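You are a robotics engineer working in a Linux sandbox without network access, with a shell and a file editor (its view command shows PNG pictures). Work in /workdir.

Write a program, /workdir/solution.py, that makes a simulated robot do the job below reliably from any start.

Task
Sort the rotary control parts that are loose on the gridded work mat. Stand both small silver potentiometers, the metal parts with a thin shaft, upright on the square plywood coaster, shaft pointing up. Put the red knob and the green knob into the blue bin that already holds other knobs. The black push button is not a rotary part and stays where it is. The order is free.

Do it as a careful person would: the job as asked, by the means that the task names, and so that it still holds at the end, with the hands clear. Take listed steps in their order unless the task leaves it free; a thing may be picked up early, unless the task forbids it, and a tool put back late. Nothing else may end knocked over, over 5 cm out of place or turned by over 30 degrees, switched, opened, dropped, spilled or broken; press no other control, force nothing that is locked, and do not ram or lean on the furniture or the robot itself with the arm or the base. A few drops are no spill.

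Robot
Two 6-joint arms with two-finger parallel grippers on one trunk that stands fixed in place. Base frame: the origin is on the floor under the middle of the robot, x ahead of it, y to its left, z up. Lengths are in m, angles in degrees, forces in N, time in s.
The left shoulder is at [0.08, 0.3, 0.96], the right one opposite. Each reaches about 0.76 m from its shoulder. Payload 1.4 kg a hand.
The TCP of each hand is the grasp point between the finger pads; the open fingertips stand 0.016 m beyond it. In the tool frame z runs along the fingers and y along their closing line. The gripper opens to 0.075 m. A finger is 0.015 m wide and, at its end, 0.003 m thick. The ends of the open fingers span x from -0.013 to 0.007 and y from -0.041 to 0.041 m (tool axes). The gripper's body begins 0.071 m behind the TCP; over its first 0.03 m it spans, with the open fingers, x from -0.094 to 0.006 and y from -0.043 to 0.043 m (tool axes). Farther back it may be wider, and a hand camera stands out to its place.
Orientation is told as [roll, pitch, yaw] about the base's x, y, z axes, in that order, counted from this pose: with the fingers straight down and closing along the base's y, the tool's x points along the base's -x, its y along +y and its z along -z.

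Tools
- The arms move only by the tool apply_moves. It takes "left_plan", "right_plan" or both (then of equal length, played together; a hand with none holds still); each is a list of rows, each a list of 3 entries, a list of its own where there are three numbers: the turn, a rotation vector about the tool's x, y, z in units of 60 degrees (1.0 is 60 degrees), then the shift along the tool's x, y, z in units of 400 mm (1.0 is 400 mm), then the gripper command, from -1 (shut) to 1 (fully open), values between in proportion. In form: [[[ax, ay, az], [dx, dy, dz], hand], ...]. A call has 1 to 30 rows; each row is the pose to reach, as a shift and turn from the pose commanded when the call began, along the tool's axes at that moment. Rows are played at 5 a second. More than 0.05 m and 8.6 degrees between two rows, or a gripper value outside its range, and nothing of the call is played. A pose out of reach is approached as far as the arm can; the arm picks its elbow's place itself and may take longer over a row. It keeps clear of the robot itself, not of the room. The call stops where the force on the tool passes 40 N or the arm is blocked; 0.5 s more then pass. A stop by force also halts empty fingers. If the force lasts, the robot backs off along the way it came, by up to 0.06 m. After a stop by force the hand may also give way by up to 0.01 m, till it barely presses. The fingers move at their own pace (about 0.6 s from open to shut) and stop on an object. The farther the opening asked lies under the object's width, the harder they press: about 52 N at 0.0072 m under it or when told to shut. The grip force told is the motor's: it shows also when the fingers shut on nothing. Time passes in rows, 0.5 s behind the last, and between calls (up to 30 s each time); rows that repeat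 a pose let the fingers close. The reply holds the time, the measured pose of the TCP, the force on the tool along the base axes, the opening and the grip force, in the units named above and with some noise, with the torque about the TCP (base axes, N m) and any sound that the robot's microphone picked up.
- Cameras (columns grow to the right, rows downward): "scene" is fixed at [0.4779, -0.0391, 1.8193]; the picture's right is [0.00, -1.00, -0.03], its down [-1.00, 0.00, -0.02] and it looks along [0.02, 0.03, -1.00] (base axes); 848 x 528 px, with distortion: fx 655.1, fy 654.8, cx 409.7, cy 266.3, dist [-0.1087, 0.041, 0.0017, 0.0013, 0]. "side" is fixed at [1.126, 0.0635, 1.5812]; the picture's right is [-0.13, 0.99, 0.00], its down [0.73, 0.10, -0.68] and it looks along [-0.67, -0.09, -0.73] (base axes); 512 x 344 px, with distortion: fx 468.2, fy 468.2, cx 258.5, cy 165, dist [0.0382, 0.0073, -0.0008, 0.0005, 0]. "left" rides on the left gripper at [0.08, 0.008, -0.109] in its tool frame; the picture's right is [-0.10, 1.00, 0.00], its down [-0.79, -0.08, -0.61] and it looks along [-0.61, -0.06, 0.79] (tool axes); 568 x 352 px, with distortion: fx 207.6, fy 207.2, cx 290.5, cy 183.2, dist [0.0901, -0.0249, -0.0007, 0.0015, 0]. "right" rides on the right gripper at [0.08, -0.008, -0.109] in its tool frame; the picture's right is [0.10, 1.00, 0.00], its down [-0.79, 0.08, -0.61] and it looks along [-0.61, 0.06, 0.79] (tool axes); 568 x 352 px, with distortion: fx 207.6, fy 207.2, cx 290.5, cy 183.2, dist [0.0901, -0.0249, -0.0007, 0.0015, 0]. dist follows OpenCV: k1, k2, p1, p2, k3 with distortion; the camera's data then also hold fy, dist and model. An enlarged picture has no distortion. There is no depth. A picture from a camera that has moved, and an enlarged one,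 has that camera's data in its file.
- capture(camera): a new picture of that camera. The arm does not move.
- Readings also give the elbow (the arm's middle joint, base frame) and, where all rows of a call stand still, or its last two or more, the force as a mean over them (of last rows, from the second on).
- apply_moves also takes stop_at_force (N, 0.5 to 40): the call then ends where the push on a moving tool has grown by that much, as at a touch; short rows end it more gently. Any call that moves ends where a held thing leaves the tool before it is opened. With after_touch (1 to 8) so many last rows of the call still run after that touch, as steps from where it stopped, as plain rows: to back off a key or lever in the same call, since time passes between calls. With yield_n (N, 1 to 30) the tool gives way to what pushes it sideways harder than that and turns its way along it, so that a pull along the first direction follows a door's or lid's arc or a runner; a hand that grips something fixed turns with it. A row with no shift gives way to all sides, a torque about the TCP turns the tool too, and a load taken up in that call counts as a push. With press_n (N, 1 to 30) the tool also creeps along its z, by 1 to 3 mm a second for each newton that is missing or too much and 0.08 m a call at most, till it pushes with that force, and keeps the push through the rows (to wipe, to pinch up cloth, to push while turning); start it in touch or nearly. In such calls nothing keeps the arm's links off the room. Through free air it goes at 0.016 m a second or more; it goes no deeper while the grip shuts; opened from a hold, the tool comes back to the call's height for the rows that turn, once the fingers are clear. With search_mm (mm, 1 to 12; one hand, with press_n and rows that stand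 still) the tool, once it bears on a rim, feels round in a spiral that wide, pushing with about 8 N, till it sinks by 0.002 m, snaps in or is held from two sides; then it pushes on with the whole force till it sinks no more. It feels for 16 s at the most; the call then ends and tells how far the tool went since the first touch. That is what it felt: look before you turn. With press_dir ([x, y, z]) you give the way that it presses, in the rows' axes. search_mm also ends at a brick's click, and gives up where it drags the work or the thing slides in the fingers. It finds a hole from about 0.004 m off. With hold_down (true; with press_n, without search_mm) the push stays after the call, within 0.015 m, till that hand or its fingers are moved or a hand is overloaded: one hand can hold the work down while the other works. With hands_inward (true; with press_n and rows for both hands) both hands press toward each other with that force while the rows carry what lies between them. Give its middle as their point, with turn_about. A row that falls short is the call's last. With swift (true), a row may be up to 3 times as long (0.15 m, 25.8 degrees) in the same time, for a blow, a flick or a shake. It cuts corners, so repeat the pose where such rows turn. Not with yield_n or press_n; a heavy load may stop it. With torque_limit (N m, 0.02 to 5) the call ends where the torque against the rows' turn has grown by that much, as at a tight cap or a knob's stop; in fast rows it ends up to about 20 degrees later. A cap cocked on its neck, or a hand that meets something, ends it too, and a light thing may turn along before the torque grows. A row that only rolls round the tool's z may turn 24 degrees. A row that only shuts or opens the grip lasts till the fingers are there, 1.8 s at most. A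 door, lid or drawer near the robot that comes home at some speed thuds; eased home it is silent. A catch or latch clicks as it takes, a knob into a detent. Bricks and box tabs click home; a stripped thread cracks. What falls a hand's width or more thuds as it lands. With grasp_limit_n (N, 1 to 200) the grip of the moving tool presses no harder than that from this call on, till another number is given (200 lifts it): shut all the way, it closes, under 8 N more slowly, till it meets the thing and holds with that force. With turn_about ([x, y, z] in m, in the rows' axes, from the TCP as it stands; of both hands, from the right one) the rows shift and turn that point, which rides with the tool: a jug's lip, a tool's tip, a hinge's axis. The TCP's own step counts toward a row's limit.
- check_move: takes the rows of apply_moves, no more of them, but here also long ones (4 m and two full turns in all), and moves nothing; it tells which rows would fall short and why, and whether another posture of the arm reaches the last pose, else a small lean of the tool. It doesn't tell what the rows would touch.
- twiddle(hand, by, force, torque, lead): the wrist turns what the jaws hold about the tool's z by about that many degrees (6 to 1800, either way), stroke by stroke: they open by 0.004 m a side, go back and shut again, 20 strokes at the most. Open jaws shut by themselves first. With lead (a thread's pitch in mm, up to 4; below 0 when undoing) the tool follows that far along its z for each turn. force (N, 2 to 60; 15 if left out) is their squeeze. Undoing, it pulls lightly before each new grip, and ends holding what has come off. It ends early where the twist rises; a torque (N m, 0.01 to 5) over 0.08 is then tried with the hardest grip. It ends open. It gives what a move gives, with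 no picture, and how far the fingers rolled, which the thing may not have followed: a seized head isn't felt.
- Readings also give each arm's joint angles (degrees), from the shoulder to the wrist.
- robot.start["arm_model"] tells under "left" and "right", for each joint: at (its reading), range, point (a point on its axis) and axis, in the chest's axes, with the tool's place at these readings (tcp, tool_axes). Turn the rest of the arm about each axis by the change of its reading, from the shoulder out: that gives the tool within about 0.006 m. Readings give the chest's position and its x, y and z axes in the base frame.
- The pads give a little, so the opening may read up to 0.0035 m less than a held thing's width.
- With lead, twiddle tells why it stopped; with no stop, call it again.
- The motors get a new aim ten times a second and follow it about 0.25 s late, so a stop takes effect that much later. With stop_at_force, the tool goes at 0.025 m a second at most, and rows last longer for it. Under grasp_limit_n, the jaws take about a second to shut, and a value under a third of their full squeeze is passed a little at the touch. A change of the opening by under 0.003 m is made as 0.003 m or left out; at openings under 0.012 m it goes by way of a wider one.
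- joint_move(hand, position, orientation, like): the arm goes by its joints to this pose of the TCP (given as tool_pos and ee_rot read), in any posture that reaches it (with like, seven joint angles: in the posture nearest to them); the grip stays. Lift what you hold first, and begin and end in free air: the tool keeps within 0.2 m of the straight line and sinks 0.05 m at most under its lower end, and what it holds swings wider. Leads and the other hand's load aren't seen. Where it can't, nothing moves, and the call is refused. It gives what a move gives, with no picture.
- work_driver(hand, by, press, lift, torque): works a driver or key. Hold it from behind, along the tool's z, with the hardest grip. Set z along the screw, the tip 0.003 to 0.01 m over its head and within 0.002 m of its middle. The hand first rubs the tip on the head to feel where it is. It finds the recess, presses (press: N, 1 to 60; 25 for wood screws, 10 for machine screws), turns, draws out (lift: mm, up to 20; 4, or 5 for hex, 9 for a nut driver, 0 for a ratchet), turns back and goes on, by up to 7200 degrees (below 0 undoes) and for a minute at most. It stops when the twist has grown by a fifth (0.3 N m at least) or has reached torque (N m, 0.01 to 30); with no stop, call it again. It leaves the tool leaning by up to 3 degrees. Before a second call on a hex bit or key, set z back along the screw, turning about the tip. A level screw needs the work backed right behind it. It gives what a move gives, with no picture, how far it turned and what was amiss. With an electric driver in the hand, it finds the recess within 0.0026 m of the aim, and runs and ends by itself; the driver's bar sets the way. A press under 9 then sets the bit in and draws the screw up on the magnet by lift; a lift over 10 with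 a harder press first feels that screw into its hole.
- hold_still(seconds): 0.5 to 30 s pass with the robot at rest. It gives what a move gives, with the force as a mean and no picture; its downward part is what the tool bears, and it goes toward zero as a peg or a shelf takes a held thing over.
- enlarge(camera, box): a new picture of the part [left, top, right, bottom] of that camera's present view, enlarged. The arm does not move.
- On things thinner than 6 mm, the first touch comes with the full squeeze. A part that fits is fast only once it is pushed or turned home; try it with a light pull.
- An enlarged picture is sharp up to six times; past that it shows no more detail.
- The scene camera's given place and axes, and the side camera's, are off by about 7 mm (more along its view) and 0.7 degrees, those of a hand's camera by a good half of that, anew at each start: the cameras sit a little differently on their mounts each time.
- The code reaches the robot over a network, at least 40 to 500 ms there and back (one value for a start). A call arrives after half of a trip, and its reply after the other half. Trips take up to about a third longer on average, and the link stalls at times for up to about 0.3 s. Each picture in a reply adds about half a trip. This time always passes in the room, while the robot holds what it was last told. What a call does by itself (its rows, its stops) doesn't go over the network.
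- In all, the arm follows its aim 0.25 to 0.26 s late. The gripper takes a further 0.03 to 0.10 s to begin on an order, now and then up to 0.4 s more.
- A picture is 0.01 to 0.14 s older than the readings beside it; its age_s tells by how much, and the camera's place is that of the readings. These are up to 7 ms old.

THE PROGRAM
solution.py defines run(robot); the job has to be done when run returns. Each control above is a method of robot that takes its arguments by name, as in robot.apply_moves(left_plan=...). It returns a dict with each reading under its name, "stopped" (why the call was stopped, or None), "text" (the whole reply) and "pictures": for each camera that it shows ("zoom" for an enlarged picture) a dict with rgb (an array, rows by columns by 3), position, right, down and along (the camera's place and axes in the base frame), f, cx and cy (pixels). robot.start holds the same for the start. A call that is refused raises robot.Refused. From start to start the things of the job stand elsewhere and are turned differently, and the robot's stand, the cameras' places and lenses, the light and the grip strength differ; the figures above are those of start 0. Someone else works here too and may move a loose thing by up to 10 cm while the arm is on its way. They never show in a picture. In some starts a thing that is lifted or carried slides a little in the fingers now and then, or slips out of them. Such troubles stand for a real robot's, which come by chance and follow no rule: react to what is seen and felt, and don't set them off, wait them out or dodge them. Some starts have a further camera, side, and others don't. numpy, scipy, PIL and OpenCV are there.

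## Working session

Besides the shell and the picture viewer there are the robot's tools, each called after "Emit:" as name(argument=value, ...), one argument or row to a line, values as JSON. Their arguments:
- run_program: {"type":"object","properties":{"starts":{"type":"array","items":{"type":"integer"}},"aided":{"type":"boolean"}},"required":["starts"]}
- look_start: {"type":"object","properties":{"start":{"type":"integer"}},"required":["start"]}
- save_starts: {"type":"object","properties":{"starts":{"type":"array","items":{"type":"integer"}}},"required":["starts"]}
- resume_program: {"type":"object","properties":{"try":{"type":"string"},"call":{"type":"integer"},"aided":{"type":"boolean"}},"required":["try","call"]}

Start 0 reads:
t: 0.0
left_tool_pos: [0.3973, 0.3027, 0.885]
left_ee_rot: [0.3, -0.1, 0.0]
left_contact_force: [0.6, 0.3, 0.4]
left_torque: [-0.02, -0.01, 0.0]
left_gripper_width: 0.0752
left_grip_force: 0.0
left_joint angles: [-0.2, 26.7, 0.0, 93.3, 59.9, 90.3, -0.3]
left_elbow: [0.1992, 0.3009, 1.1962]
right_tool_pos: [0.3975, -0.301, 0.8843]
right_ee_rot: [0.1, -0.1, 0.0]
right_contact_force: [0.6, -0.4, -0.2]
right_torque: [-0.02, 0.0, 0.04]
right_gripper_width: 0.0752
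right_grip_force: 0.1
right_joint angles: [-0.2, 26.8, 0.0, 93.3, 59.8, 89.9, -0.2]
right_elbow: [0.1991, -0.3001, 1.196]
chest position: [0.0001, 0.0, 0.9599]
chest axes: [[1.0, 0.0, 0.0], [0.0, 1.0, 0.0], [0.0, 0.0, 1.0]]
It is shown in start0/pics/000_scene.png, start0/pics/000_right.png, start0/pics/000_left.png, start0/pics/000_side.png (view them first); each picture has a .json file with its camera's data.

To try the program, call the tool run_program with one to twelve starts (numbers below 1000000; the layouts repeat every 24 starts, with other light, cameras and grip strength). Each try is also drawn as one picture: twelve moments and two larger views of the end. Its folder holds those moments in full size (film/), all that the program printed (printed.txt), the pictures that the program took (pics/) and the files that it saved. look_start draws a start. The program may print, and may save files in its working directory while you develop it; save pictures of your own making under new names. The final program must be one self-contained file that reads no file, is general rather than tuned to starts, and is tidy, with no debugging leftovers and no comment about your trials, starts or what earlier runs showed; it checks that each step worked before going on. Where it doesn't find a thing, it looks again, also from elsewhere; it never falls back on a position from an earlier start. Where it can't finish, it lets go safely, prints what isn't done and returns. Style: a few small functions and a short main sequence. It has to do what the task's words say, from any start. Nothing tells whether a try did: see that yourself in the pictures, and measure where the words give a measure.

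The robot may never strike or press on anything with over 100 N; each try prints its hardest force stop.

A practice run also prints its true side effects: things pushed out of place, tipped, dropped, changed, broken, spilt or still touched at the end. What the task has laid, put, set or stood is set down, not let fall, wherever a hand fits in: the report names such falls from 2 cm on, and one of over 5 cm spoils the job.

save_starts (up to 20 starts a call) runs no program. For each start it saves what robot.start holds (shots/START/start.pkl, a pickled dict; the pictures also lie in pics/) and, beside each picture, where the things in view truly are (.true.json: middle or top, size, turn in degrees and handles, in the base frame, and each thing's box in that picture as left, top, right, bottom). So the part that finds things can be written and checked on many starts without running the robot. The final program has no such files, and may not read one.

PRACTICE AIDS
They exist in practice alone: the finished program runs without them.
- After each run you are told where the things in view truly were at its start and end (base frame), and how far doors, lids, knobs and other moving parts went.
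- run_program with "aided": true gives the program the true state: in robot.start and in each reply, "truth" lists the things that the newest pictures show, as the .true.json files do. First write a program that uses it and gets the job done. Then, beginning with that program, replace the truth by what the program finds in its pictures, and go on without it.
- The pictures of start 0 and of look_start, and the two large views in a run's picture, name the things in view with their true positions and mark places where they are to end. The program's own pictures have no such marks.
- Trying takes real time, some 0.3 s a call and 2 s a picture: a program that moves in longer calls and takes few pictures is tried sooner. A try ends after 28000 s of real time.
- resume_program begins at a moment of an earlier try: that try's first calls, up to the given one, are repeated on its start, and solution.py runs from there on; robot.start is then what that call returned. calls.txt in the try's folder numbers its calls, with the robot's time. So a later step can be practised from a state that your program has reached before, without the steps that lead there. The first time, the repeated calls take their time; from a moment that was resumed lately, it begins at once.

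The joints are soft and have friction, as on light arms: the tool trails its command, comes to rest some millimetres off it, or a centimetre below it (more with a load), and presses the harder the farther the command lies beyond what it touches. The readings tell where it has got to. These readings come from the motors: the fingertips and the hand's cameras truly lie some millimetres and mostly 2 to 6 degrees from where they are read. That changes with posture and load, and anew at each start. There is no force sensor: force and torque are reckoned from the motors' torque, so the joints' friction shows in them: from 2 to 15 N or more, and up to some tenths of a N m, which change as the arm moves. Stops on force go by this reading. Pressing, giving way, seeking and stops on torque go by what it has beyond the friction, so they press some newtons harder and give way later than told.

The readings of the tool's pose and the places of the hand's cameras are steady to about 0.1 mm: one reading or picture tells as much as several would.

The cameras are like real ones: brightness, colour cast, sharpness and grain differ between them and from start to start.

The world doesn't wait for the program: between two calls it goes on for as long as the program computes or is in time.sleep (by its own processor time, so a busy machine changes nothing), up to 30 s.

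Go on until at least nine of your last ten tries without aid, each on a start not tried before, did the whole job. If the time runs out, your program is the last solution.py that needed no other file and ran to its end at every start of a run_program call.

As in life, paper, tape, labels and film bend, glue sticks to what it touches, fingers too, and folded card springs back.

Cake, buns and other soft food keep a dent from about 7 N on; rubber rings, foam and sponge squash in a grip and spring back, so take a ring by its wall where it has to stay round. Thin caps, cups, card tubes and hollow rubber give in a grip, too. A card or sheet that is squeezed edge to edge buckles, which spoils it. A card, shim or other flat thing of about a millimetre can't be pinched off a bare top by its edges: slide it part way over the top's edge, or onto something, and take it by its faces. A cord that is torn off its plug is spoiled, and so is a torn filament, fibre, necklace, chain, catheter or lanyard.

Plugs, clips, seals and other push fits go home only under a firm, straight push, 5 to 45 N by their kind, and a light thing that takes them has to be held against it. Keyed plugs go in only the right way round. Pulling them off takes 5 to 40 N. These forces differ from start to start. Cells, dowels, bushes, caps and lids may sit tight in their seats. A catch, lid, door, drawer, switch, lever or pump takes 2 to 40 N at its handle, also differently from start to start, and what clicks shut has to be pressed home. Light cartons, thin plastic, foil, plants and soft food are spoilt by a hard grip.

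```bash
cd /workdir; ls -laR . | head -60; cat start0/pics/*.json; nproc; free -g; python3 -c "import cv2, scipy, numpy; print(cv2.__version__, scipy.__version__, numpy.__version__)"; pip list 2>/dev/null
```

```text
.:
total 16
drwxr-xr-x  4 agent agent 4096 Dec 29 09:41 .
drwxr-xr-x 22 root  root  4096 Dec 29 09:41 ..
drwxr-xr-x  2 agent agent 4096 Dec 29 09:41 pics
drwxr-xr-x  3 agent agent 4096 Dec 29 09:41 start0

./pics:
total 8
drwxr-xr-x 2 agent agent 4096 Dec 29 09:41 .
drwxr-xr-x 4 agent agent 4096 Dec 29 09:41 ..

./start0:
total 12
drwxr-xr-x 3 agent agent 4096 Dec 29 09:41 .
drwxr-xr-x 4 agent agent 4096 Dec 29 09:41 ..
drwxr-xr-x 2 agent agent 4096 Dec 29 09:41 pics

./start0/pics:
total 1488
drwxr-xr-x 2 agent agent   4096 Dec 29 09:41 .
drwxr-xr-x 3 agent agent   4096 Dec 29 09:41 ..
-rw-r--r-- 1 agent agent    275 Jan  1  1970 000_left.json
-rw-r--r-- 1 agent agent 260818 Jan  1  1970 000_left.png
-rw-r--r-- 1 agent agent    276 Jan  1  1970 000_right.json
-rw-r--r-- 1 agent agent 319259 Jan  1  1970 000_right.png
-rw-r--r-- 1 agent agent    276 Jan  1  1970 000_scene.json
-rw-r--r-- 1 agent agent 611810 Jan  1  1970 000_scene.png
-rw-r--r-- 1 agent agent    275 Jan  1  1970 000_side.json
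-rw-r--r-- 1 agent agent 301414 Jan  1  1970 000_side.png
{"position": [0.317, 0.3103, 0.9944], "right": [0.0987, 0.995, 0.0073], "down": [0.786, -0.0825, 0.6128], "along": [0.6104, -0.0548, -0.7902], "f": 207.6, "cx": 290.5, "cy": 183.2, "fy": 207.2, "dist": [0.0901, -0.0249, -0.0007, 0.0015, 0], "model": "radial", "age_s": 0.047}{"position": [0.3174, -0.3089, 0.9942], "right": [-0.0978, 0.9952, 0.003], "down": [0.786, 0.0754, 0.6136], "along": [0.6105, 0.0624, -0.7896], "f": 207.6, "cx": 290.5, "cy": 183.2, "fy": 207.2, "dist": [0.0901, -0.0249, -0.0007, 0.0015, 0], "model": "radial", "age_s": 0.051}{"position": [0.4779, -0.0391, 1.8193], "right": [0.0, -0.9997, -0.0262], "down": [-0.9997, 0.0006, -0.0243], "along": [0.0243, 0.0261, -0.9994], "f": 655.1, "cx": 409.7, "cy": 266.3, "fy": 654.8, "dist": [-0.1087, 0.041, 0.0017, 0.0013, 0], "model": "radial", "age_s": 0.063}{"position": [1.126, 0.0635, 1.5812], "right": [-0.1299, 0.9915, 0.0], "down": [0.7269, 0.0952, -0.6801], "along": [-0.6744, -0.0883, -0.7331], "f": 468.2, "cx": 258.5, "cy": 165.0, "fy": 468.2, "dist": [0.0382, 0.0073, -0.0008, 0.0005, 0], "model": "radial", "age_s": 0.118}2
               total        used        free      shared  buff/cache   available
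Mem:               3           0           3           0           0           3
Swap:              0           0           0
4.12.0 1.16.1 2.3.5
```

View /workdir/start0/pics/000_scene.png

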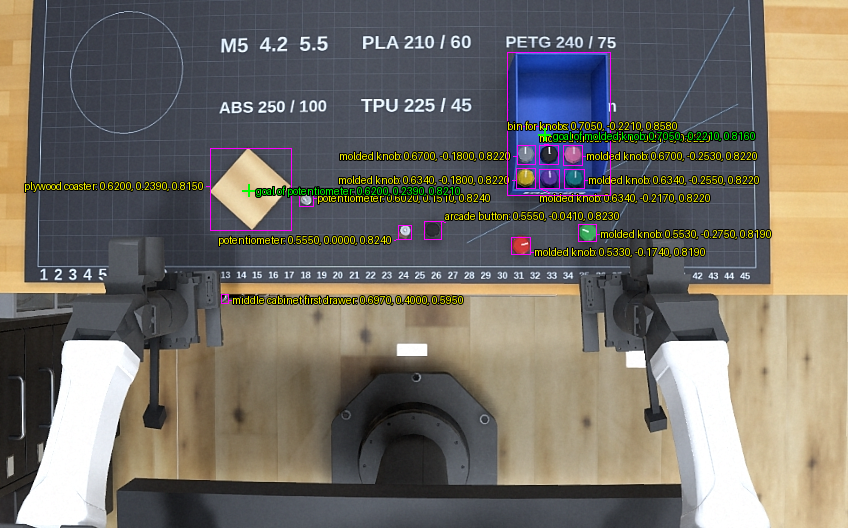

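View /workdir/start0/pics/000_right.png

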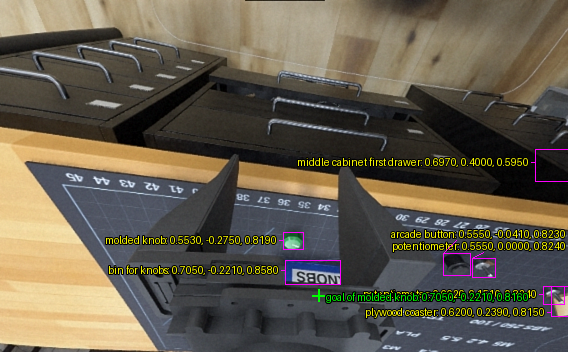

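View /workdir/start0/pics/000_left.png

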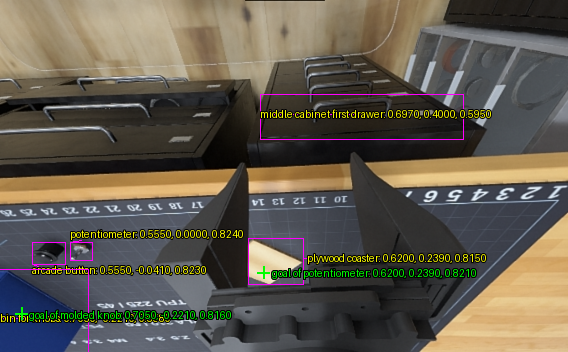

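View /workdir/start0/pics/000_side.png

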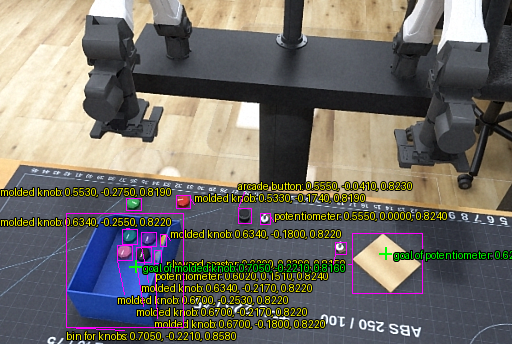

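Emit:
save_starts(
  starts=[0,1,2,3,4,5,6,7,8,9,10,11,12,13,14,15,16,17,18,19],
)

```text
shots/0: start.pkl, pics/000_scene.true.json, pics/000_right.true.json, pics/000_left.true.json, pics/000_side.true.json
shots/1: start.pkl, pics/000_scene.true.json, pics/000_right.true.json, pics/000_left.true.json, pics/000_side.true.json
shots/2: start.pkl, pics/000_scene.true.json, pics/000_right.true.json, pics/000_left.true.json, pics/000_side.true.json
shots/3: start.pkl, pics/000_scene.true.json, pics/000_right.true.json, pics/000_left.true.json, pics/000_side.true.json
shots/4: start.pkl, pics/000_scene.true.json, pics/000_right.true.json, pics/000_left.true.json, pics/000_side.true.json
shots/5: start.pkl, pics/000_scene.true.json, pics/000_right.true.json, pics/000_left.true.json, pics/000_side.true.json
shots/6: start.pkl, pics/000_scene.true.json, pics/000_right.true.json, pics/000_left.true.json, pics/000_side.true.json
shots/7: start.pkl, pics/000_scene.true.json, pics/000_right.true.json, pics/000_left.true.json, pics/000_side.true.json
shots/8: start.pkl, pics/000_scene.true.json, pics/000_right.true.json, pics/000_left.true.json, pics/000_side.true.json
shots/9: start.pkl, pics/000_scene.true.json, pics/000_right.true.json, pics/000_left.true.json, pics/000_side.true.json
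shots/10: start.pkl, pics/000_scene.true.json, pics/000_right.true.json, pics/000_left.true.json, pics/000_side.true.json
shots/11: start.pkl, pics/000_scene.true.json, pics/000_right.true.json, pics/000_left.true.json, pics/000_side.true.json
shots/12: start.pkl, pics/000_scene.true.json, pics/000_right.true.json, pics/000_left.true.json, pics/000_side.true.json
shots/13: start.pkl, pics/000_scene.true.json, pics/000_right.true.json, pics/000_left.true.json, pics/000_side.true.json
shots/14: start.pkl, pics/000_scene.true.json, pics/000_right.true.json, pics/000_left.true.json, pics/000_side.true.json
shots/15: start.pkl, pics/000_scene.true.json, pics/000_right.true.json, pics/000_left.true.json, pics/000_side.true.json
shots/16: start.pkl, pics/000_scene.true.json, pics/000_right.true.json, pics/000_left.true.json, pics/000_side.true.json
shots/17: start.pkl, pics/000_scene.true.json, pics/000_right.true.json, pics/000_left.true.json, pics/000_side.true.json
shots/18: start.pkl, pics/000_scene.true.json, pics/000_right.true.json, pics/000_left.true.json, pics/000_side.true.json
shots/19: start.pkl, pics/000_scene.true.json, pics/000_right.true.json, pics/000_left.true.json, pics/000_side.true.json
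```

```bash
cd /workdir; ls -R shots | head -40; ls pics | head; cat shots/0/pics/*scene*.true.json
```

```text
shots:
0
1
10
11
12
13
14
15
16
17
18
19
2
3
4
5
6
7
8
9

shots/0:
pics
start.pkl

shots/0/pics:
000_left.json
000_left.png
000_left.true.json
000_right.json
000_right.png
000_right.true.json
000_scene.json
000_scene.png
000_scene.true.json
000_side.json
000_side.png
000_side.true.json

{"time_s": 0.0, "things": [{"name": "potentiometer", "centre": [0.555, 0.0, 0.824], "size": [0.017, 0.017, 0.022], "yaw": -115.0, "tilt": 0, "foot_top_z": [0.813, 0.835], "box": [398, 225, 411, 239]}, {"name": "plywood coaster", "centre": [0.62, 0.239, 0.815], "size": [0.09, 0.09, 0.005], "yaw": -132.0, "tilt": 0, "foot_top_z": [0.813, 0.818], "box": [210, 148, 291, 230]}, {"name": "potentiometer", "centre": [0.602, 0.151, 0.824], "size": [0.017, 0.017, 0.022], "yaw": 122.0, "tilt": 0, "foot_top_z": [0.813, 0.835], "box": [299, 191, 313, 206]}, {"name": "molded knob", "centre": [0.553, -0.275, 0.819], "size": [0.028, 0.028, 0.012], "yaw": -22.0, "tilt": 0, "foot_top_z": [0.813, 0.825], "box": [578, 224, 596, 241]}, {"name": "bin for knobs", "top": [0.705, -0.221, 0.816], "size": [0.11, 0.17], "yaw": -90.0}, {"name": "molded knob", "centre": [0.533, -0.174, 0.819], "size": [0.028, 0.028, 0.012], "yaw": -163.0, "tilt": 0, "foot_top_z": [0.813, 0.825], "box": [511, 237, 530, 254]}, {"name": "molded knob", "centre": [0.634, -0.255, 0.822], "size": [0.028, 0.028, 0.012], "yaw": -94.0, "tilt": 0, "foot_top_z": [0.816, 0.828], "box": [564, 169, 584, 188]}, {"name": "molded knob", "centre": [0.634, -0.217, 0.822], "size": [0.028, 0.028, 0.012], "yaw": -87.0, "tilt": 0, "foot_top_z": [0.816, 0.828], "box": [539, 169, 559, 188]}, {"name": "molded knob", "centre": [0.634, -0.18, 0.822],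 "size": [0.028, 0.028, 0.012], "yaw": -94.0, "tilt": 0, "foot_top_z": [0.816, 0.828], "box": [516, 168, 535, 188]}, {"name": "molded knob", "centre": [0.67, -0.253, 0.822], "size": [0.028, 0.028, 0.012], "yaw": -91.0, "tilt": 0, "foot_top_z": [0.816, 0.828], "box": [563, 145, 582, 165]}, {"name": "molded knob", "centre": [0.67, -0.217, 0.822], "size": [0.028, 0.028, 0.012], "yaw": -88.0, "tilt": 0, "foot_top_z": [0.816, 0.828], "box": [539, 145, 558, 164]}, {"name": "molded knob", "centre": [0.67, -0.18, 0.822], "size": [0.028, 0.028, 0.012], "yaw": -90.0, "tilt": 0, "foot_top_z": [0.816, 0.828], "box": [517, 145, 535, 164]}, {"name": "arcade button", "centre": [0.555, -0.041, 0.823], "size": [0.022, 0.022, 0.02], "yaw": -90.0, "tilt": 0, "foot_top_z": [0.813, 0.833], "box": [424, 221, 441, 239]}, {"name": "bin for knobs", "centre": [0.705, -0.221, 0.858], "size": [0.13, 0.19, 0.09], "yaw": -90.0, "tilt": 0, "foot_top_z": [0.813, 0.903], "box": [507, 52, 610, 195]}, {"name": "middle cabinet first drawer", "centre": [0.697, 0.4, 0.595], "handles": [[0.44, 0.4, 0.618]], "moves": "slides", "axis": [-1.0, 0.0, 0.0], "now": 0.0, "shut_open": [0.0, 0.383], "box": [221, 294, 228, 303]}]}
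```

Emit:
save_starts(
  starts=[20,21,22,23,24,25,26,27,28,29,30,31,32,33,34,35,36,37,38,39],
)

```text
shots/20: start.pkl, pics/000_scene.true.json, pics/000_right.true.json, pics/000_left.true.json, pics/000_side.true.json
shots/21: start.pkl, pics/000_scene.true.json, pics/000_right.true.json, pics/000_left.true.json, pics/000_side.true.json
shots/22: start.pkl, pics/000_scene.true.json, pics/000_right.true.json, pics/000_left.true.json, pics/000_side.true.json
shots/23: start.pkl, pics/000_scene.true.json, pics/000_right.true.json, pics/000_left.true.json, pics/000_side.true.json
shots/24: start.pkl, pics/000_scene.true.json, pics/000_right.true.json, pics/000_left.true.json, pics/000_side.true.json
shots/25: start.pkl, pics/000_scene.true.json, pics/000_right.true.json, pics/000_left.true.json, pics/000_side.true.json
shots/26: start.pkl, pics/000_scene.true.json, pics/000_right.true.json, pics/000_left.true.json, pics/000_side.true.json
shots/27: start.pkl, pics/000_scene.true.json, pics/000_right.true.json, pics/000_left.true.json, pics/000_side.true.json
shots/28: start.pkl, pics/000_scene.true.json, pics/000_right.true.json, pics/000_left.true.json, pics/000_side.true.json
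shots/29: start.pkl, pics/000_scene.true.json, pics/000_right.true.json, pics/000_left.true.json, pics/000_side.true.json
shots/30: start.pkl, pics/000_scene.true.json, pics/000_right.true.json, pics/000_left.true.json, pics/000_side.true.json
shots/31: start.pkl, pics/000_scene.true.json, pics/000_right.true.json, pics/000_left.true.json, pics/000_side.true.json
shots/32: start.pkl, pics/000_scene.true.json, pics/000_right.true.json, pics/000_left.true.json, pics/000_side.true.json
shots/33: start.pkl, pics/000_scene.true.json, pics/000_right.true.json, pics/000_left.true.json, pics/000_side.true.json
shots/34: start.pkl, pics/000_scene.true.json, pics/000_right.true.json, pics/000_left.true.json, pics/000_side.true.json
shots/35: start.pkl, pics/000_scene.true.json, pics/000_right.true.json, pics/000_left.true.json, pics/000_side.true.json
shots/36: start.pkl, pics/000_scene.true.json, pics/000_right.true.json, pics/000_left.true.json, pics/000_side.true.json
shots/37: start.pkl, pics/000_scene.true.json, pics/000_right.true.json, pics/000_left.true.json, pics/000_side.true.json
shots/38: start.pkl, pics/000_scene.true.json, pics/000_right.true.json, pics/000_left.true.json, pics/000_side.true.json
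shots/39: start.pkl, pics/000_scene.true.json, pics/000_right.true.json, pics/000_left.true.json, pics/000_side.true.json
```

```bash
cd /workdir; cat > show.py <<'E'
import pickle, json, numpy as np
s=pickle.load(open('shots/0/start.pkl','rb'))
def d(x,ind=0):
    for k,v in x.items():
        if isinstance(v,dict): print(' '*ind+k); d(v,ind+2)
        elif isinstance(v,np.ndarray) and v.size>20: print(' '*ind,k,v.shape,v.dtype)
        else: print(' '*ind,repr(k),repr(v)[:1500])
d(s)
for i in range(24):
    t=json.load(open(f'shots/{i}/pics/000_scene.true.json'))
    print(i)
    for th in t['things']:
        if 'centre' in th and 'size' in th:
            if th['name']=='molded knob' and th['foot_top_z'][0]>min(x['foot_top_z'][0] for x in t['things'] if 'foot_top_z' in x and x['name']=='plywood coaster')+0.001: continue
            print('   ',th['name'],th['centre'],th['size'],th['yaw'],th['tilt'],th['foot_top_z'])
E
python3 show.py
```

```text
 'stopped' None
 'text' 't: 0.0\nleft_tool_pos: [0.3973, 0.3027, 0.885]\nleft_ee_rot: [0.3, -0.1, 0.0]\nleft_contact_force: [0.6, 0.3, 0.4]\nleft_torque: [-0.02, -0.01, 0.0]\nleft_gripper_width: 0.0752\nleft_grip_force: 0.0\nleft_joint angles: [-0.2, 26.7, 0.0, 93.3, 59.9, 90.3, -0.3]\nleft_elbow: [0.1992, 0.3009, 1.1962]\nright_tool_pos: [0.3975, -0.301, 0.8843]\nright_ee_rot: [0.1, -0.1, 0.0]\nright_contact_force: [0.6, -0.4, -0.2]\nright_torque: [-0.02, 0.0, 0.04]\nright_gripper_width: 0.0752\nright_grip_force: 0.1\nright_joint angles: [-0.2, 26.8, 0.0, 93.3, 59.8, 89.9, -0.2]\nright_elbow: [0.1991, -0.3001, 1.196]\nchest position: [0.0001, 0.0, 0.9599]\nchest axes: [[1.0, 0.0, 0.0], [0.0, 1.0, 0.0], [0.0, 0.0, 1.0]]'
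 't' 0.0
 'left_tool_pos' [0.3973, 0.3027, 0.885]
 'left_ee_rot' [0.3, -0.1, 0.0]
 'left_contact_force' [0.6, 0.3, 0.4]
 'left_torque' [-0.02, -0.01, 0.0]
 'left_gripper_width' 0.0752
 'left_grip_force' 0.0
 'left_joint angles' [-0.2, 26.7, 0.0, 93.3, 59.9, 90.3, -0.3]
 'left_elbow' [0.1992, 0.3009, 1.1962]
 'right_tool_pos' [0.3975, -0.301, 0.8843]
 'right_ee_rot' [0.1, -0.1, 0.0]
 'right_contact_force' [0.6, -0.4, -0.2]
 'right_torque' [-0.02, 0.0, 0.04]
 'right_gripper_width' 0.0752
 'right_grip_force' 0.1
 'right_joint angles' [-0.2, 26.8, 0.0, 93.3, 59.8, 89.9, -0.2]
 'right_elbow' [0.1991, -0.3001, 1.196]
 'chest position' [0.0001, 0.0, 0.9599]
 'chest axes' [[1.0, 0.0, 0.0], [0.0, 1.0, 0.0], [0.0, 0.0, 1.0]]
pictures
  scene
     'position' array([ 0.4779, -0.0391,  1.8193])
     'right' array([ 0.    , -0.9997, -0.0262])
     'down' array([-9.997e-01,  6.000e-04, -2.430e-02])
     'along' array([ 0.0243,  0.0261, -0.9994])
     'f' 655.1
     'cx' 409.7
     'cy' 266.3
     'fy' 654.8
     'dist' array([-0.1087,  0.041 ,  0.0017,  0.0013,  0.    ])
     'model' 'radial'
     'age_s' 0.063
     rgb (528, 848, 3) uint8
  right
     'position' array([ 0.3174, -0.3089,  0.9942])
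     'right' array([-0.0978,  0.9952,  0.003 ])
     'down' array([0.786 , 0.0754, 0.6136])
     'along' array([ 0.6105,  0.0624, -0.7896])
     'f' 207.6
     'cx' 290.5
     'cy' 183.2
     'fy' 207.2
     'dist' array([ 0.0901, -0.0249, -0.0007,  0.0015,  0.    ])
     'model' 'radial'
     'age_s' 0.051
     rgb (352, 568, 3) uint8
  left
     'position' array([0.317 , 0.3103, 0.9944])
     'right' array([0.0987, 0.995 , 0.0073])
     'down' array([ 0.786 , -0.0825,  0.6128])
     'along' array([ 0.6104, -0.0548, -0.7902])
     'f' 207.6
     'cx' 290.5
     'cy' 183.2
     'fy' 207.2
     'dist' array([ 0.0901, -0.0249, -0.0007,  0.0015,  0.    ])
     'model' 'radial'
     'age_s' 0.047
     rgb (352, 568, 3) uint8
  side
     'position' array([1.126 , 0.0635, 1.5812])
     'right' array([-0.1299,  0.9915,  0.    ])
     'down' array([ 0.7269,  0.0952, -0.6801])
     'along' array([-0.6744, -0.0883, -0.7331])
     'f' 468.2
     'cx' 258.5
     'cy' 165.0
     'fy' 468.2
     'dist' array([ 0.0382,  0.0073, -0.0008,  0.0005,  0.    ])
     'model' 'radial'
     'age_s' 0.118
     rgb (344, 512, 3) uint8
arm_model
  left
     'at' [-0.24, 26.7, 0.0, 93.26, 59.94, 90.33, -0.28]
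     'range' [[-148.0, 173.0], [-88.0, 118.0], [0.0, 0.0], [2.0, 175.0], [-88.0, 88.0], [2.0, 178.0], [-118.0, 118.0]]
     'point' [[0.06, 0.3, -0.0409], [0.08, 0.3001, 0.0], [0.08, 0.3001, 0.0], [0.1986, 0.3006, 0.2359], [0.4408, 0.3016, 0.1655], [0.4805, 0.3018, 0.0916], [0.441, 0.3018, 0.0562]]
     'axis' [[0.0, 0.0, -1.0], [-0.0042, 1.0, 0.0], [0.0, 0.0, 0.0], [-0.0042, 1.0, 0.0], [-0.0042, 1.0, 0.0], [1.0, 0.0042, 0.0018], [-0.0018, -0.0059, 1.0]]
     'slides' [False, False, False, False, False, False, False]
     'tcp' [0.3973, 0.3026, -0.0749]
     'tool_axes' [[-1.0, 0.0008, -0.0018], [0.0008, 1.0, 0.0059], [0.0018, 0.0059, -1.0]]
  right
     'at' [-0.19, 26.82, 0.0, 93.27, 59.83, 89.87, -0.23]
     'range' [[-148.0, 173.0], [-88.0, 118.0], [0.0, 0.0], [2.0, 175.0], [-88.0, 88.0], [2.0, 178.0], [-118.0, 118.0]]
     'point' [[0.06, -0.3, -0.0409], [0.08, -0.3, 0.0], [0.08, -0.3, 0.0], [0.1991, -0.3004, 0.2356], [0.4412, -0.3013, 0.1647], [0.4808, -0.3014, 0.0907], [0.4413, -0.3012, 0.0554]]
     'axis' [[0.0, 0.0, 1.0], [0.0034, 1.0, 0.0], [0.0, 0.0, 0.0], [0.0034, 1.0, 0.0], [0.0034, 1.0, 0.0], [-1.0, 0.0034, -0.0014], [0.0014, 0.0023, -1.0]]
     'slides' [False, False, False, False, False, False, False]
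     'tcp' [0.3975, -0.3009, -0.0757]
     'tool_axes' [[-1.0, -0.0006, -0.0014], [-0.0006, 1.0, 0.0023], [0.0014, 0.0023, -1.0]]
0
    potentiometer [0.555, 0.0, 0.824] [0.017, 0.017, 0.022] -115.0 0 [0.813, 0.835]
    plywood coaster [0.62, 0.239, 0.815] [0.09, 0.09, 0.005] -132.0 0 [0.813, 0.818]
    potentiometer [0.602, 0.151, 0.824] [0.017, 0.017, 0.022] 122.0 0 [0.813, 0.835]
    molded knob [0.553, -0.275, 0.819] [0.028, 0.028, 0.012] -22.0 0 [0.813, 0.825]
    molded knob [0.533, -0.174, 0.819] [0.028, 0.028, 0.012] -163.0 0 [0.813, 0.825]
    arcade button [0.555, -0.041, 0.823] [0.022, 0.022, 0.02] -90.0 0 [0.813, 0.833]
    bin for knobs [0.705, -0.221, 0.858] [0.13, 0.19, 0.09] -90.0 0 [0.813, 0.903]
1
    potentiometer [0.543, 0.178, 0.824] [0.017, 0.017, 0.022] -95.0 0 [0.813, 0.835]
    plywood coaster [0.719, 0.246, 0.815] [0.09, 0.09, 0.005] -117.0 0 [0.813, 0.818]
    potentiometer [0.593, 0.245, 0.824] [0.017, 0.017, 0.022] -131.0 0 [0.813, 0.835]
    molded knob [0.527, -0.096, 0.819] [0.028, 0.028, 0.012] -19.0 0 [0.813, 0.825]
    molded knob [0.618, -0.088, 0.819] [0.028, 0.028, 0.012] 143.0 0 [0.813, 0.825]
    bin for knobs [0.705, -0.186, 0.858] [0.13, 0.19, 0.09] -90.0 0 [0.813, 0.903]
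    arcade button [0.555, -0.006, 0.823] [0.022, 0.022, 0.02] -90.0 0 [0.813, 0.833]
2
    potentiometer [0.675, 0.165, 0.824] [0.017, 0.017, 0.022] -97.0 0 [0.813, 0.835]
    plywood coaster [0.782, 0.207, 0.815] [0.09, 0.09, 0.005] -27.0 0 [0.813, 0.818]
    potentiometer [0.557, 0.251, 0.824] [0.017, 0.017, 0.022] 45.0 0 [0.813, 0.835]
    molded knob [0.569, -0.032, 0.819] [0.028, 0.028, 0.012] -20.0 0 [0.813, 0.825]
    molded knob [0.712, 0.085, 0.819] [0.028, 0.028, 0.012] -106.0 0 [0.813, 0.825]
    arcade button [0.576, 0.1, 0.823] [0.022, 0.022, 0.02] -90.0 0 [0.813, 0.833]
    bin for knobs [0.726, -0.08, 0.858] [0.13, 0.19, 0.09] -90.0 0 [0.813, 0.903]
    gridded work mat [0.806, 0.165, 0.811] [1.17, 0.62, 0.003] -90.0 0 [0.81, 0.813]
3
    potentiometer [0.614, -0.066, 0.824] [0.017, 0.017, 0.022] 80.0 0 [0.813, 0.835]
    plywood coaster [0.658, 0.108, 0.815] [0.09, 0.09, 0.005] -59.0 0 [0.813, 0.818]
    potentiometer [0.529, 0.052, 0.824] [0.017, 0.017, 0.022] -112.0 0 [0.813, 0.835]
    molded knob [0.558, -0.169, 0.819] [0.028, 0.028, 0.012] -21.0 0 [0.813, 0.825]
    molded knob [0.663, -0.098, 0.819] [0.028, 0.028, 0.012] 16.0 0 [0.813, 0.825]
    arcade button [0.555, -0.061, 0.823] [0.022, 0.022, 0.02] -90.0 0 [0.813, 0.833]
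    bin for knobs [0.705, -0.241, 0.858] [0.13, 0.19, 0.09] -90.0 0 [0.813, 0.903]
4
    potentiometer [0.643, 0.023, 0.824] [0.017, 0.017, 0.022] -124.0 0 [0.813, 0.835]
    plywood coaster [0.704, 0.247, 0.815] [0.09, 0.09, 0.005] -127.0 0 [0.813, 0.818]
    potentiometer [0.668, 0.076, 0.824] [0.017, 0.017, 0.022] -68.0 0 [0.813, 0.835]
    molded knob [0.522, -0.205, 0.819] [0.028, 0.028, 0.012] 111.0 0 [0.813, 0.825]
    molded knob [0.561, -0.04, 0.819] [0.028, 0.028, 0.012] -152.0 0 [0.813, 0.825]
    arcade button [0.555, 0.02, 0.823] [0.022, 0.022, 0.02] -90.0 0 [0.813, 0.833]
    bin for knobs [0.705, -0.16, 0.858] [0.13, 0.19, 0.09] -90.0 0 [0.813, 0.903]
5
    potentiometer [0.515, 0.306, 0.824] [0.017, 0.017, 0.022] -144.0 0 [0.813, 0.835]
    plywood coaster [0.701, 0.267, 0.815] [0.09, 0.09, 0.005] 143.0 0 [0.813, 0.818]
    potentiometer [0.56, 0.402, 0.824] [0.017, 0.017, 0.022] -145.0 0 [0.813, 0.835]
    molded knob [0.555, 0.022, 0.819] [0.028, 0.028, 0.012] -38.0 0 [0.813, 0.825]
    molded knob [0.683, 0.138, 0.819] [0.028, 0.028, 0.012] -104.0 0 [0.813, 0.825]
6
    potentiometer [0.604, 0.074, 0.824] [0.017, 0.017, 0.022] 174.0 0 [0.813, 0.835]
    plywood coaster [0.515, 0.205, 0.815] [0.09, 0.09, 0.005] 150.0 0 [0.813, 0.818]
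    potentiometer [0.536, 0.339, 0.824] [0.017, 0.017, 0.022] -74.0 0 [0.813, 0.835]
    molded knob [0.551, -0.109, 0.819] [0.028, 0.028, 0.012] -25.0 0 [0.813, 0.825]
    molded knob [0.507, -0.005, 0.819] [0.028, 0.028, 0.012] -147.0 0 [0.813, 0.825]
    arcade button [0.535, 0.05, 0.823] [0.022, 0.022, 0.02] -90.0 0 [0.813, 0.833]
    bin for knobs [0.685, -0.13, 0.858] [0.13, 0.19, 0.09] -90.0 0 [0.813, 0.903]
    gridded work mat [0.765, 0.115, 0.811] [1.17, 0.62, 0.003] -90.0 0 [0.81, 0.813]
7
    potentiometer [0.517, 0.189, 0.824] [0.017, 0.017, 0.022] 33.0 0 [0.813, 0.835]
    plywood coaster [0.74, 0.232, 0.815] [0.09, 0.09, 0.005] -22.0 0 [0.813, 0.818]
    potentiometer [0.664, 0.152, 0.824] [0.017, 0.017, 0.022] -93.0 0 [0.813, 0.835]
    molded knob [0.523, -0.109, 0.819] [0.028, 0.028, 0.012] 52.0 0 [0.813, 0.825]
    molded knob [0.662, 0.044, 0.819] [0.028, 0.028, 0.012] -6.0 0 [0.813, 0.825]
    arcade button [0.555, 0.076, 0.823] [0.022, 0.022, 0.02] -90.0 0 [0.813, 0.833]
    bin for knobs [0.705, -0.104, 0.858] [0.13, 0.19, 0.09] -90.0 0 [0.813, 0.903]
    gridded work mat [0.785, 0.141, 0.811] [1.17, 0.62, 0.003] -90.0 0 [0.81, 0.813]
8
    potentiometer [0.604, 0.052, 0.824] [0.017, 0.017, 0.022] 54.0 0 [0.813, 0.835]
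    plywood coaster [0.726, 0.196, 0.815] [0.09, 0.09, 0.005] -120.0 0 [0.813, 0.818]
    potentiometer [0.617, -0.031, 0.824] [0.017, 0.017, 0.022] 30.0 0 [0.813, 0.835]
    molded knob [0.635, -0.128, 0.819] [0.028, 0.028, 0.012] 137.0 0 [0.813, 0.825]
    molded knob [0.526, -0.137, 0.819] [0.028, 0.028, 0.012] -12.0 0 [0.813, 0.825]
    arcade button [0.566, -0.05, 0.823] [0.022, 0.022, 0.02] -90.0 0 [0.813, 0.833]
    bin for knobs [0.716, -0.23, 0.858] [0.13, 0.19, 0.09] -90.0 0 [0.813, 0.903]
9
    potentiometer [0.727, 0.233, 0.824] [0.017, 0.017, 0.022] -68.0 0 [0.813, 0.835]
    plywood coaster [0.684, 0.357, 0.815] [0.09, 0.09, 0.005] 74.0 0 [0.813, 0.818]
    potentiometer [0.598, 0.4, 0.824] [0.017, 0.017, 0.022] -20.0 0 [0.813, 0.835]
    molded knob [0.666, -0.084, 0.819] [0.028, 0.028, 0.012] 61.0 0 [0.813, 0.825]
    molded knob [0.621, 0.122, 0.819] [0.028, 0.028, 0.012] 53.0 0 [0.813, 0.825]
    arcade button [0.605, 0.192, 0.823] [0.022, 0.022, 0.02] -90.0 0 [0.813, 0.833]
    gridded work mat [0.835, 0.257, 0.811] [1.17, 0.62, 0.003] -90.0 0 [0.81, 0.813]
10
    potentiometer [0.572, 0.167, 0.824] [0.017, 0.017, 0.022] -170.0 0 [0.813, 0.835]
    plywood coaster [0.724, 0.352, 0.815] [0.09, 0.09, 0.005] 113.0 0 [0.813, 0.818]
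    potentiometer [0.521, 0.381, 0.824] [0.017, 0.017, 0.022] -122.0 0 [0.813, 0.835]
    molded knob [0.559, -0.071, 0.819] [0.028, 0.028, 0.012] 150.0 0 [0.813, 0.825]
    molded knob [0.692, 0.052, 0.819] [0.028, 0.028, 0.012] -10.0 0 [0.813, 0.825]
    arcade button [0.555, 0.127, 0.823] [0.022, 0.022, 0.02] -90.0 0 [0.813, 0.833]
    bin for knobs [0.705, -0.053, 0.858] [0.13, 0.19, 0.09] -90.0 0 [0.813, 0.903]
    gridded work mat [0.785, 0.192, 0.811] [1.17, 0.62, 0.003] -90.0 0 [0.81, 0.813]
11
    potentiometer [0.59, -0.051, 0.824] [0.017, 0.017, 0.022] -41.0 0 [0.813, 0.835]
    plywood coaster [0.705, 0.043, 0.815] [0.09, 0.09, 0.005] -79.0 0 [0.813, 0.818]
    potentiometer [0.527, 0.029, 0.824] [0.017, 0.017, 0.022] -33.0 0 [0.813, 0.835]
    molded knob [0.545, -0.344, 0.819] [0.028, 0.028, 0.012] 111.0 0 [0.813, 0.825]
    molded knob [0.561, -0.146, 0.819] [0.028, 0.028, 0.012] 126.0 0 [0.813, 0.825]
    arcade button [0.555, -0.073, 0.823] [0.022, 0.022, 0.02] -90.0 0 [0.813, 0.833]
    bin for knobs [0.705, -0.253, 0.858] [0.13, 0.19, 0.09] -90.0 0 [0.813, 0.903]
12
    potentiometer [0.631, 0.199, 0.824] [0.017, 0.017, 0.022] -54.0 0 [0.813, 0.835]
    plywood coaster [0.733, 0.272, 0.815] [0.09, 0.09, 0.005] -88.0 0 [0.813, 0.818]
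    potentiometer [0.66, 0.064, 0.824] [0.017, 0.017, 0.022] -173.0 0 [0.813, 0.835]
    molded knob [0.559, -0.264, 0.819] [0.028, 0.028, 0.012] -38.0 0 [0.813, 0.825]
    molded knob [0.604, 0.039, 0.819] [0.028, 0.028, 0.012] -26.0 0 [0.813, 0.825]
    bin for knobs [0.705, -0.185, 0.858] [0.13, 0.19, 0.09] -90.0 0 [0.813, 0.903]
    arcade button [0.555, -0.005, 0.823] [0.022, 0.022, 0.02] -90.0 0 [0.813, 0.833]
13
    potentiometer [0.534, -0.054, 0.824] [0.017, 0.017, 0.022] -19.0 0 [0.813, 0.835]
    plywood coaster [0.7, 0.058, 0.815] [0.09, 0.09, 0.005] 38.0 0 [0.813, 0.818]
    potentiometer [0.589, 0.107, 0.824] [0.017, 0.017, 0.022] 172.0 0 [0.813, 0.835]
    molded knob [0.581, -0.132, 0.819] [0.028, 0.028, 0.012] 23.0 0 [0.813, 0.825]
    molded knob [0.666, -0.041, 0.819] [0.028, 0.028, 0.012] -60.0 0 [0.813, 0.825]
    arcade button [0.566, 0.0, 0.823] [0.022, 0.022, 0.02] -90.0 0 [0.813, 0.833]
    bin for knobs [0.716, -0.18, 0.858] [0.13, 0.19, 0.09] -90.0 0 [0.813, 0.903]
14
    potentiometer [0.623, 0.137, 0.824] [0.017, 0.017, 0.022] -57.0 0 [0.813, 0.835]
    plywood coaster [0.731, 0.131, 0.815] [0.09, 0.09, 0.005] -74.0 0 [0.813, 0.818]
    potentiometer [0.584, 0.105, 0.824] [0.017, 0.017, 0.022] 179.0 0 [0.813, 0.835]
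    molded knob [0.581, -0.184, 0.819] [0.028, 0.028, 0.012] -117.0 0 [0.813, 0.825]
    molded knob [0.615, -0.3, 0.819] [0.028, 0.028, 0.012] -16.0 0 [0.813, 0.825]
    arcade button [0.605, -0.088, 0.823] [0.022, 0.022, 0.02] -90.0 0 [0.813, 0.833]
    bin for knobs [0.755, -0.268, 0.858] [0.13, 0.19, 0.09] -90.0 0 [0.813, 0.903]
15
    potentiometer [0.619, 0.178, 0.824] [0.017, 0.017, 0.022] 156.0 0 [0.813, 0.835]
    plywood coaster [0.708, 0.171, 0.815] [0.09, 0.09, 0.005] 8.0 0 [0.813, 0.818]
    potentiometer [0.558, 0.37, 0.824] [0.017, 0.017, 0.022] 6.0 0 [0.813, 0.835]
    molded knob [0.648, 0.064, 0.819] [0.028, 0.028, 0.012] 123.0 0 [0.813, 0.825]
    molded knob [0.544, -0.073, 0.819] [0.028, 0.028, 0.012] -25.0 0 [0.813, 0.825]
    arcade button [0.555, 0.133, 0.823] [0.022, 0.022, 0.02] -90.0 0 [0.813, 0.833]
    gridded work mat [0.785, 0.198, 0.811] [1.17, 0.62, 0.003] -90.0 0 [0.81, 0.813]
    bin for knobs [0.705, -0.047, 0.858] [0.13, 0.19, 0.09] -90.0 0 [0.813, 0.903]
16
    potentiometer [0.536, 0.066, 0.824] [0.017, 0.017, 0.022] -48.0 0 [0.813, 0.835]
    plywood coaster [0.68, 0.068, 0.815] [0.09, 0.09, 0.005] -118.0 0 [0.813, 0.818]
    potentiometer [0.552, 0.215, 0.824] [0.017, 0.017, 0.022] -20.0 0 [0.813, 0.835]
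    molded knob [0.534, -0.127, 0.819] [0.028, 0.028, 0.012] 15.0 0 [0.813, 0.825]
    molded knob [0.662, -0.065, 0.819] [0.028, 0.028, 0.012] 50.0 0 [0.813, 0.825]
    bin for knobs [0.695, -0.18, 0.858] [0.13, 0.19, 0.09] -90.0 0 [0.813, 0.903]
    arcade button [0.545, 0.0, 0.823] [0.022, 0.022, 0.02] -90.0 0 [0.813, 0.833]
17
    potentiometer [0.664, -0.014, 0.824] [0.017, 0.017, 0.022] 80.0 0 [0.813, 0.835]
    plywood coaster [0.737, 0.122, 0.815] [0.09, 0.09, 0.005] 4.0 0 [0.813, 0.818]
    potentiometer [0.663, 0.225, 0.824] [0.017, 0.017, 0.022] 168.0 0 [0.813, 0.835]
    molded knob [0.547, -0.129, 0.819] [0.028, 0.028, 0.012] -129.0 0 [0.813, 0.825]
    molded knob [0.589, -0.077, 0.819] [0.028, 0.028, 0.012] -90.0 0 [0.813, 0.825]
    arcade button [0.555, -0.021, 0.823] [0.022, 0.022, 0.02] -90.0 0 [0.813, 0.833]
    bin for knobs [0.705, -0.201, 0.858] [0.13, 0.19, 0.09] -90.0 0 [0.813, 0.903]
18
    potentiometer [0.567, 0.04, 0.824] [0.017, 0.017, 0.022] -146.0 0 [0.813, 0.835]
    plywood coaster [0.681, 0.242, 0.815] [0.09, 0.09, 0.005] 148.0 0 [0.813, 0.818]
    potentiometer [0.543, 0.234, 0.824] [0.017, 0.017, 0.022] 174.0 0 [0.813, 0.835]
    molded knob [0.538, -0.191, 0.819] [0.028, 0.028, 0.012] 1.0 0 [0.813, 0.825]
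    molded knob [0.693, -0.083, 0.819] [0.028, 0.028, 0.012] 164.0 0 [0.813, 0.825]
    arcade button [0.555, -0.054, 0.823] [0.022, 0.022, 0.02] -90.0 0 [0.813, 0.833]
    bin for knobs [0.705, -0.234, 0.858] [0.13, 0.19, 0.09] -90.0 0 [0.813, 0.903]
19
    potentiometer [0.668, 0.199, 0.824] [0.017, 0.017, 0.022] -72.0 0 [0.813, 0.835]
    plywood coaster [0.744, 0.365, 0.815] [0.09, 0.09, 0.005] -53.0 0 [0.813, 0.818]
    potentiometer [0.582, 0.399, 0.824] [0.017, 0.017, 0.022] 143.0 0 [0.813, 0.835]
    molded knob [0.535, -0.042, 0.819] [0.028, 0.028, 0.012] -133.0 0 [0.813, 0.825]
    molded knob [0.711, 0.138, 0.819] [0.028, 0.028, 0.012] -129.0 0 [0.813, 0.825]
    arcade button [0.555, 0.191, 0.823] [0.022, 0.022, 0.02] -90.0 0 [0.813, 0.833]
    gridded work mat [0.785, 0.256, 0.811] [1.17, 0.62, 0.003] -90.0 0 [0.81, 0.813]
    bin for knobs [0.705, 0.011, 0.858] [0.13, 0.19, 0.09] -90.0 0 [0.813, 0.903]
20
    potentiometer [0.523, 0.0, 0.824] [0.017, 0.017, 0.022] -26.0 0 [0.813, 0.835]
    plywood coaster [0.706, 0.166, 0.815] [0.09, 0.09, 0.005] 142.0 0 [0.813, 0.818]
    potentiometer [0.595, 0.12, 0.824] [0.017, 0.017, 0.022] 42.0 0 [0.813, 0.835]
    molded knob [0.547, -0.316, 0.819] [0.028, 0.028, 0.012] 34.0 0 [0.813, 0.825]
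    molded knob [0.674, -0.154, 0.819] [0.028, 0.028, 0.012] 168.0 0 [0.813, 0.825]
    arcade button [0.555, -0.107, 0.823] [0.022, 0.022, 0.02] -90.0 0 [0.813, 0.833]
    bin for knobs [0.705, -0.287, 0.858] [0.13, 0.19, 0.09] -90.0 0 [0.813, 0.903]
21
    potentiometer [0.697, 0.135, 0.824] [0.017, 0.017, 0.022] 135.0 0 [0.813, 0.835]
    plywood coaster [0.722, 0.241, 0.815] [0.09, 0.09, 0.005] -67.0 0 [0.813, 0.818]
    potentiometer [0.688, 0.339, 0.824] [0.017, 0.017, 0.022] 100.0 0 [0.813, 0.835]
    molded knob [0.589, -0.153, 0.819] [0.028, 0.028, 0.012] -85.0 0 [0.813, 0.825]
    molded knob [0.649, 0.07, 0.819] [0.028, 0.028, 0.012] -32.0 0 [0.813, 0.825]
    arcade button [0.555, 0.124, 0.823] [0.022, 0.022, 0.02] -90.0 0 [0.813, 0.833]
    bin for knobs [0.705, -0.056, 0.858] [0.13, 0.19, 0.09] -90.0 0 [0.813, 0.903]
    gridded work mat [0.785, 0.189, 0.811] [1.17, 0.62, 0.003] -90.0 0 [0.81, 0.813]
22
    potentiometer [0.702, 0.13, 0.824] [0.017, 0.017, 0.022] 6.0 0 [0.813, 0.835]
    plywood coaster [0.71, 0.244, 0.815] [0.09, 0.09, 0.005] -23.0 0 [0.813, 0.818]
    potentiometer [0.56, 0.17, 0.824] [0.017, 0.017, 0.022] 174.0 0 [0.813, 0.835]
    molded knob [0.613, 0.0, 0.819] [0.028, 0.028, 0.012] -49.0 0 [0.813, 0.825]
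    molded knob [0.636, 0.098, 0.819] [0.028, 0.028, 0.012] 110.0 0 [0.813, 0.825]
    arcade button [0.531, 0.05, 0.823] [0.022, 0.022, 0.02] -90.0 0 [0.813, 0.833]
    bin for knobs [0.681, -0.13, 0.858] [0.13, 0.19, 0.09] -90.0 0 [0.813, 0.903]
    gridded work mat [0.761, 0.115, 0.811] [1.17, 0.62, 0.003] -90.0 0 [0.81, 0.813]
23
    potentiometer [0.539, -0.032, 0.824] [0.017, 0.017, 0.022] -134.0 0 [0.813, 0.835]
    plywood coaster [0.766, 0.151, 0.815] [0.09, 0.09, 0.005] -120.0 0 [0.813, 0.818]
    potentiometer [0.646, 0.205, 0.824] [0.017, 0.017, 0.022] 38.0 0 [0.813, 0.835]
    molded knob [0.54, -0.332, 0.819] [0.028, 0.028, 0.012] 16.0 0 [0.813, 0.825]
    molded knob [0.627, -0.145, 0.819] [0.028, 0.028, 0.012] 61.0 0 [0.813, 0.825]
    arcade button [0.555, -0.076, 0.823] [0.022, 0.022, 0.02] -90.0 0 [0.813, 0.833]
    bin for knobs [0.705, -0.256, 0.858] [0.13, 0.19, 0.09] -90.0 0 [0.813, 0.903]
```

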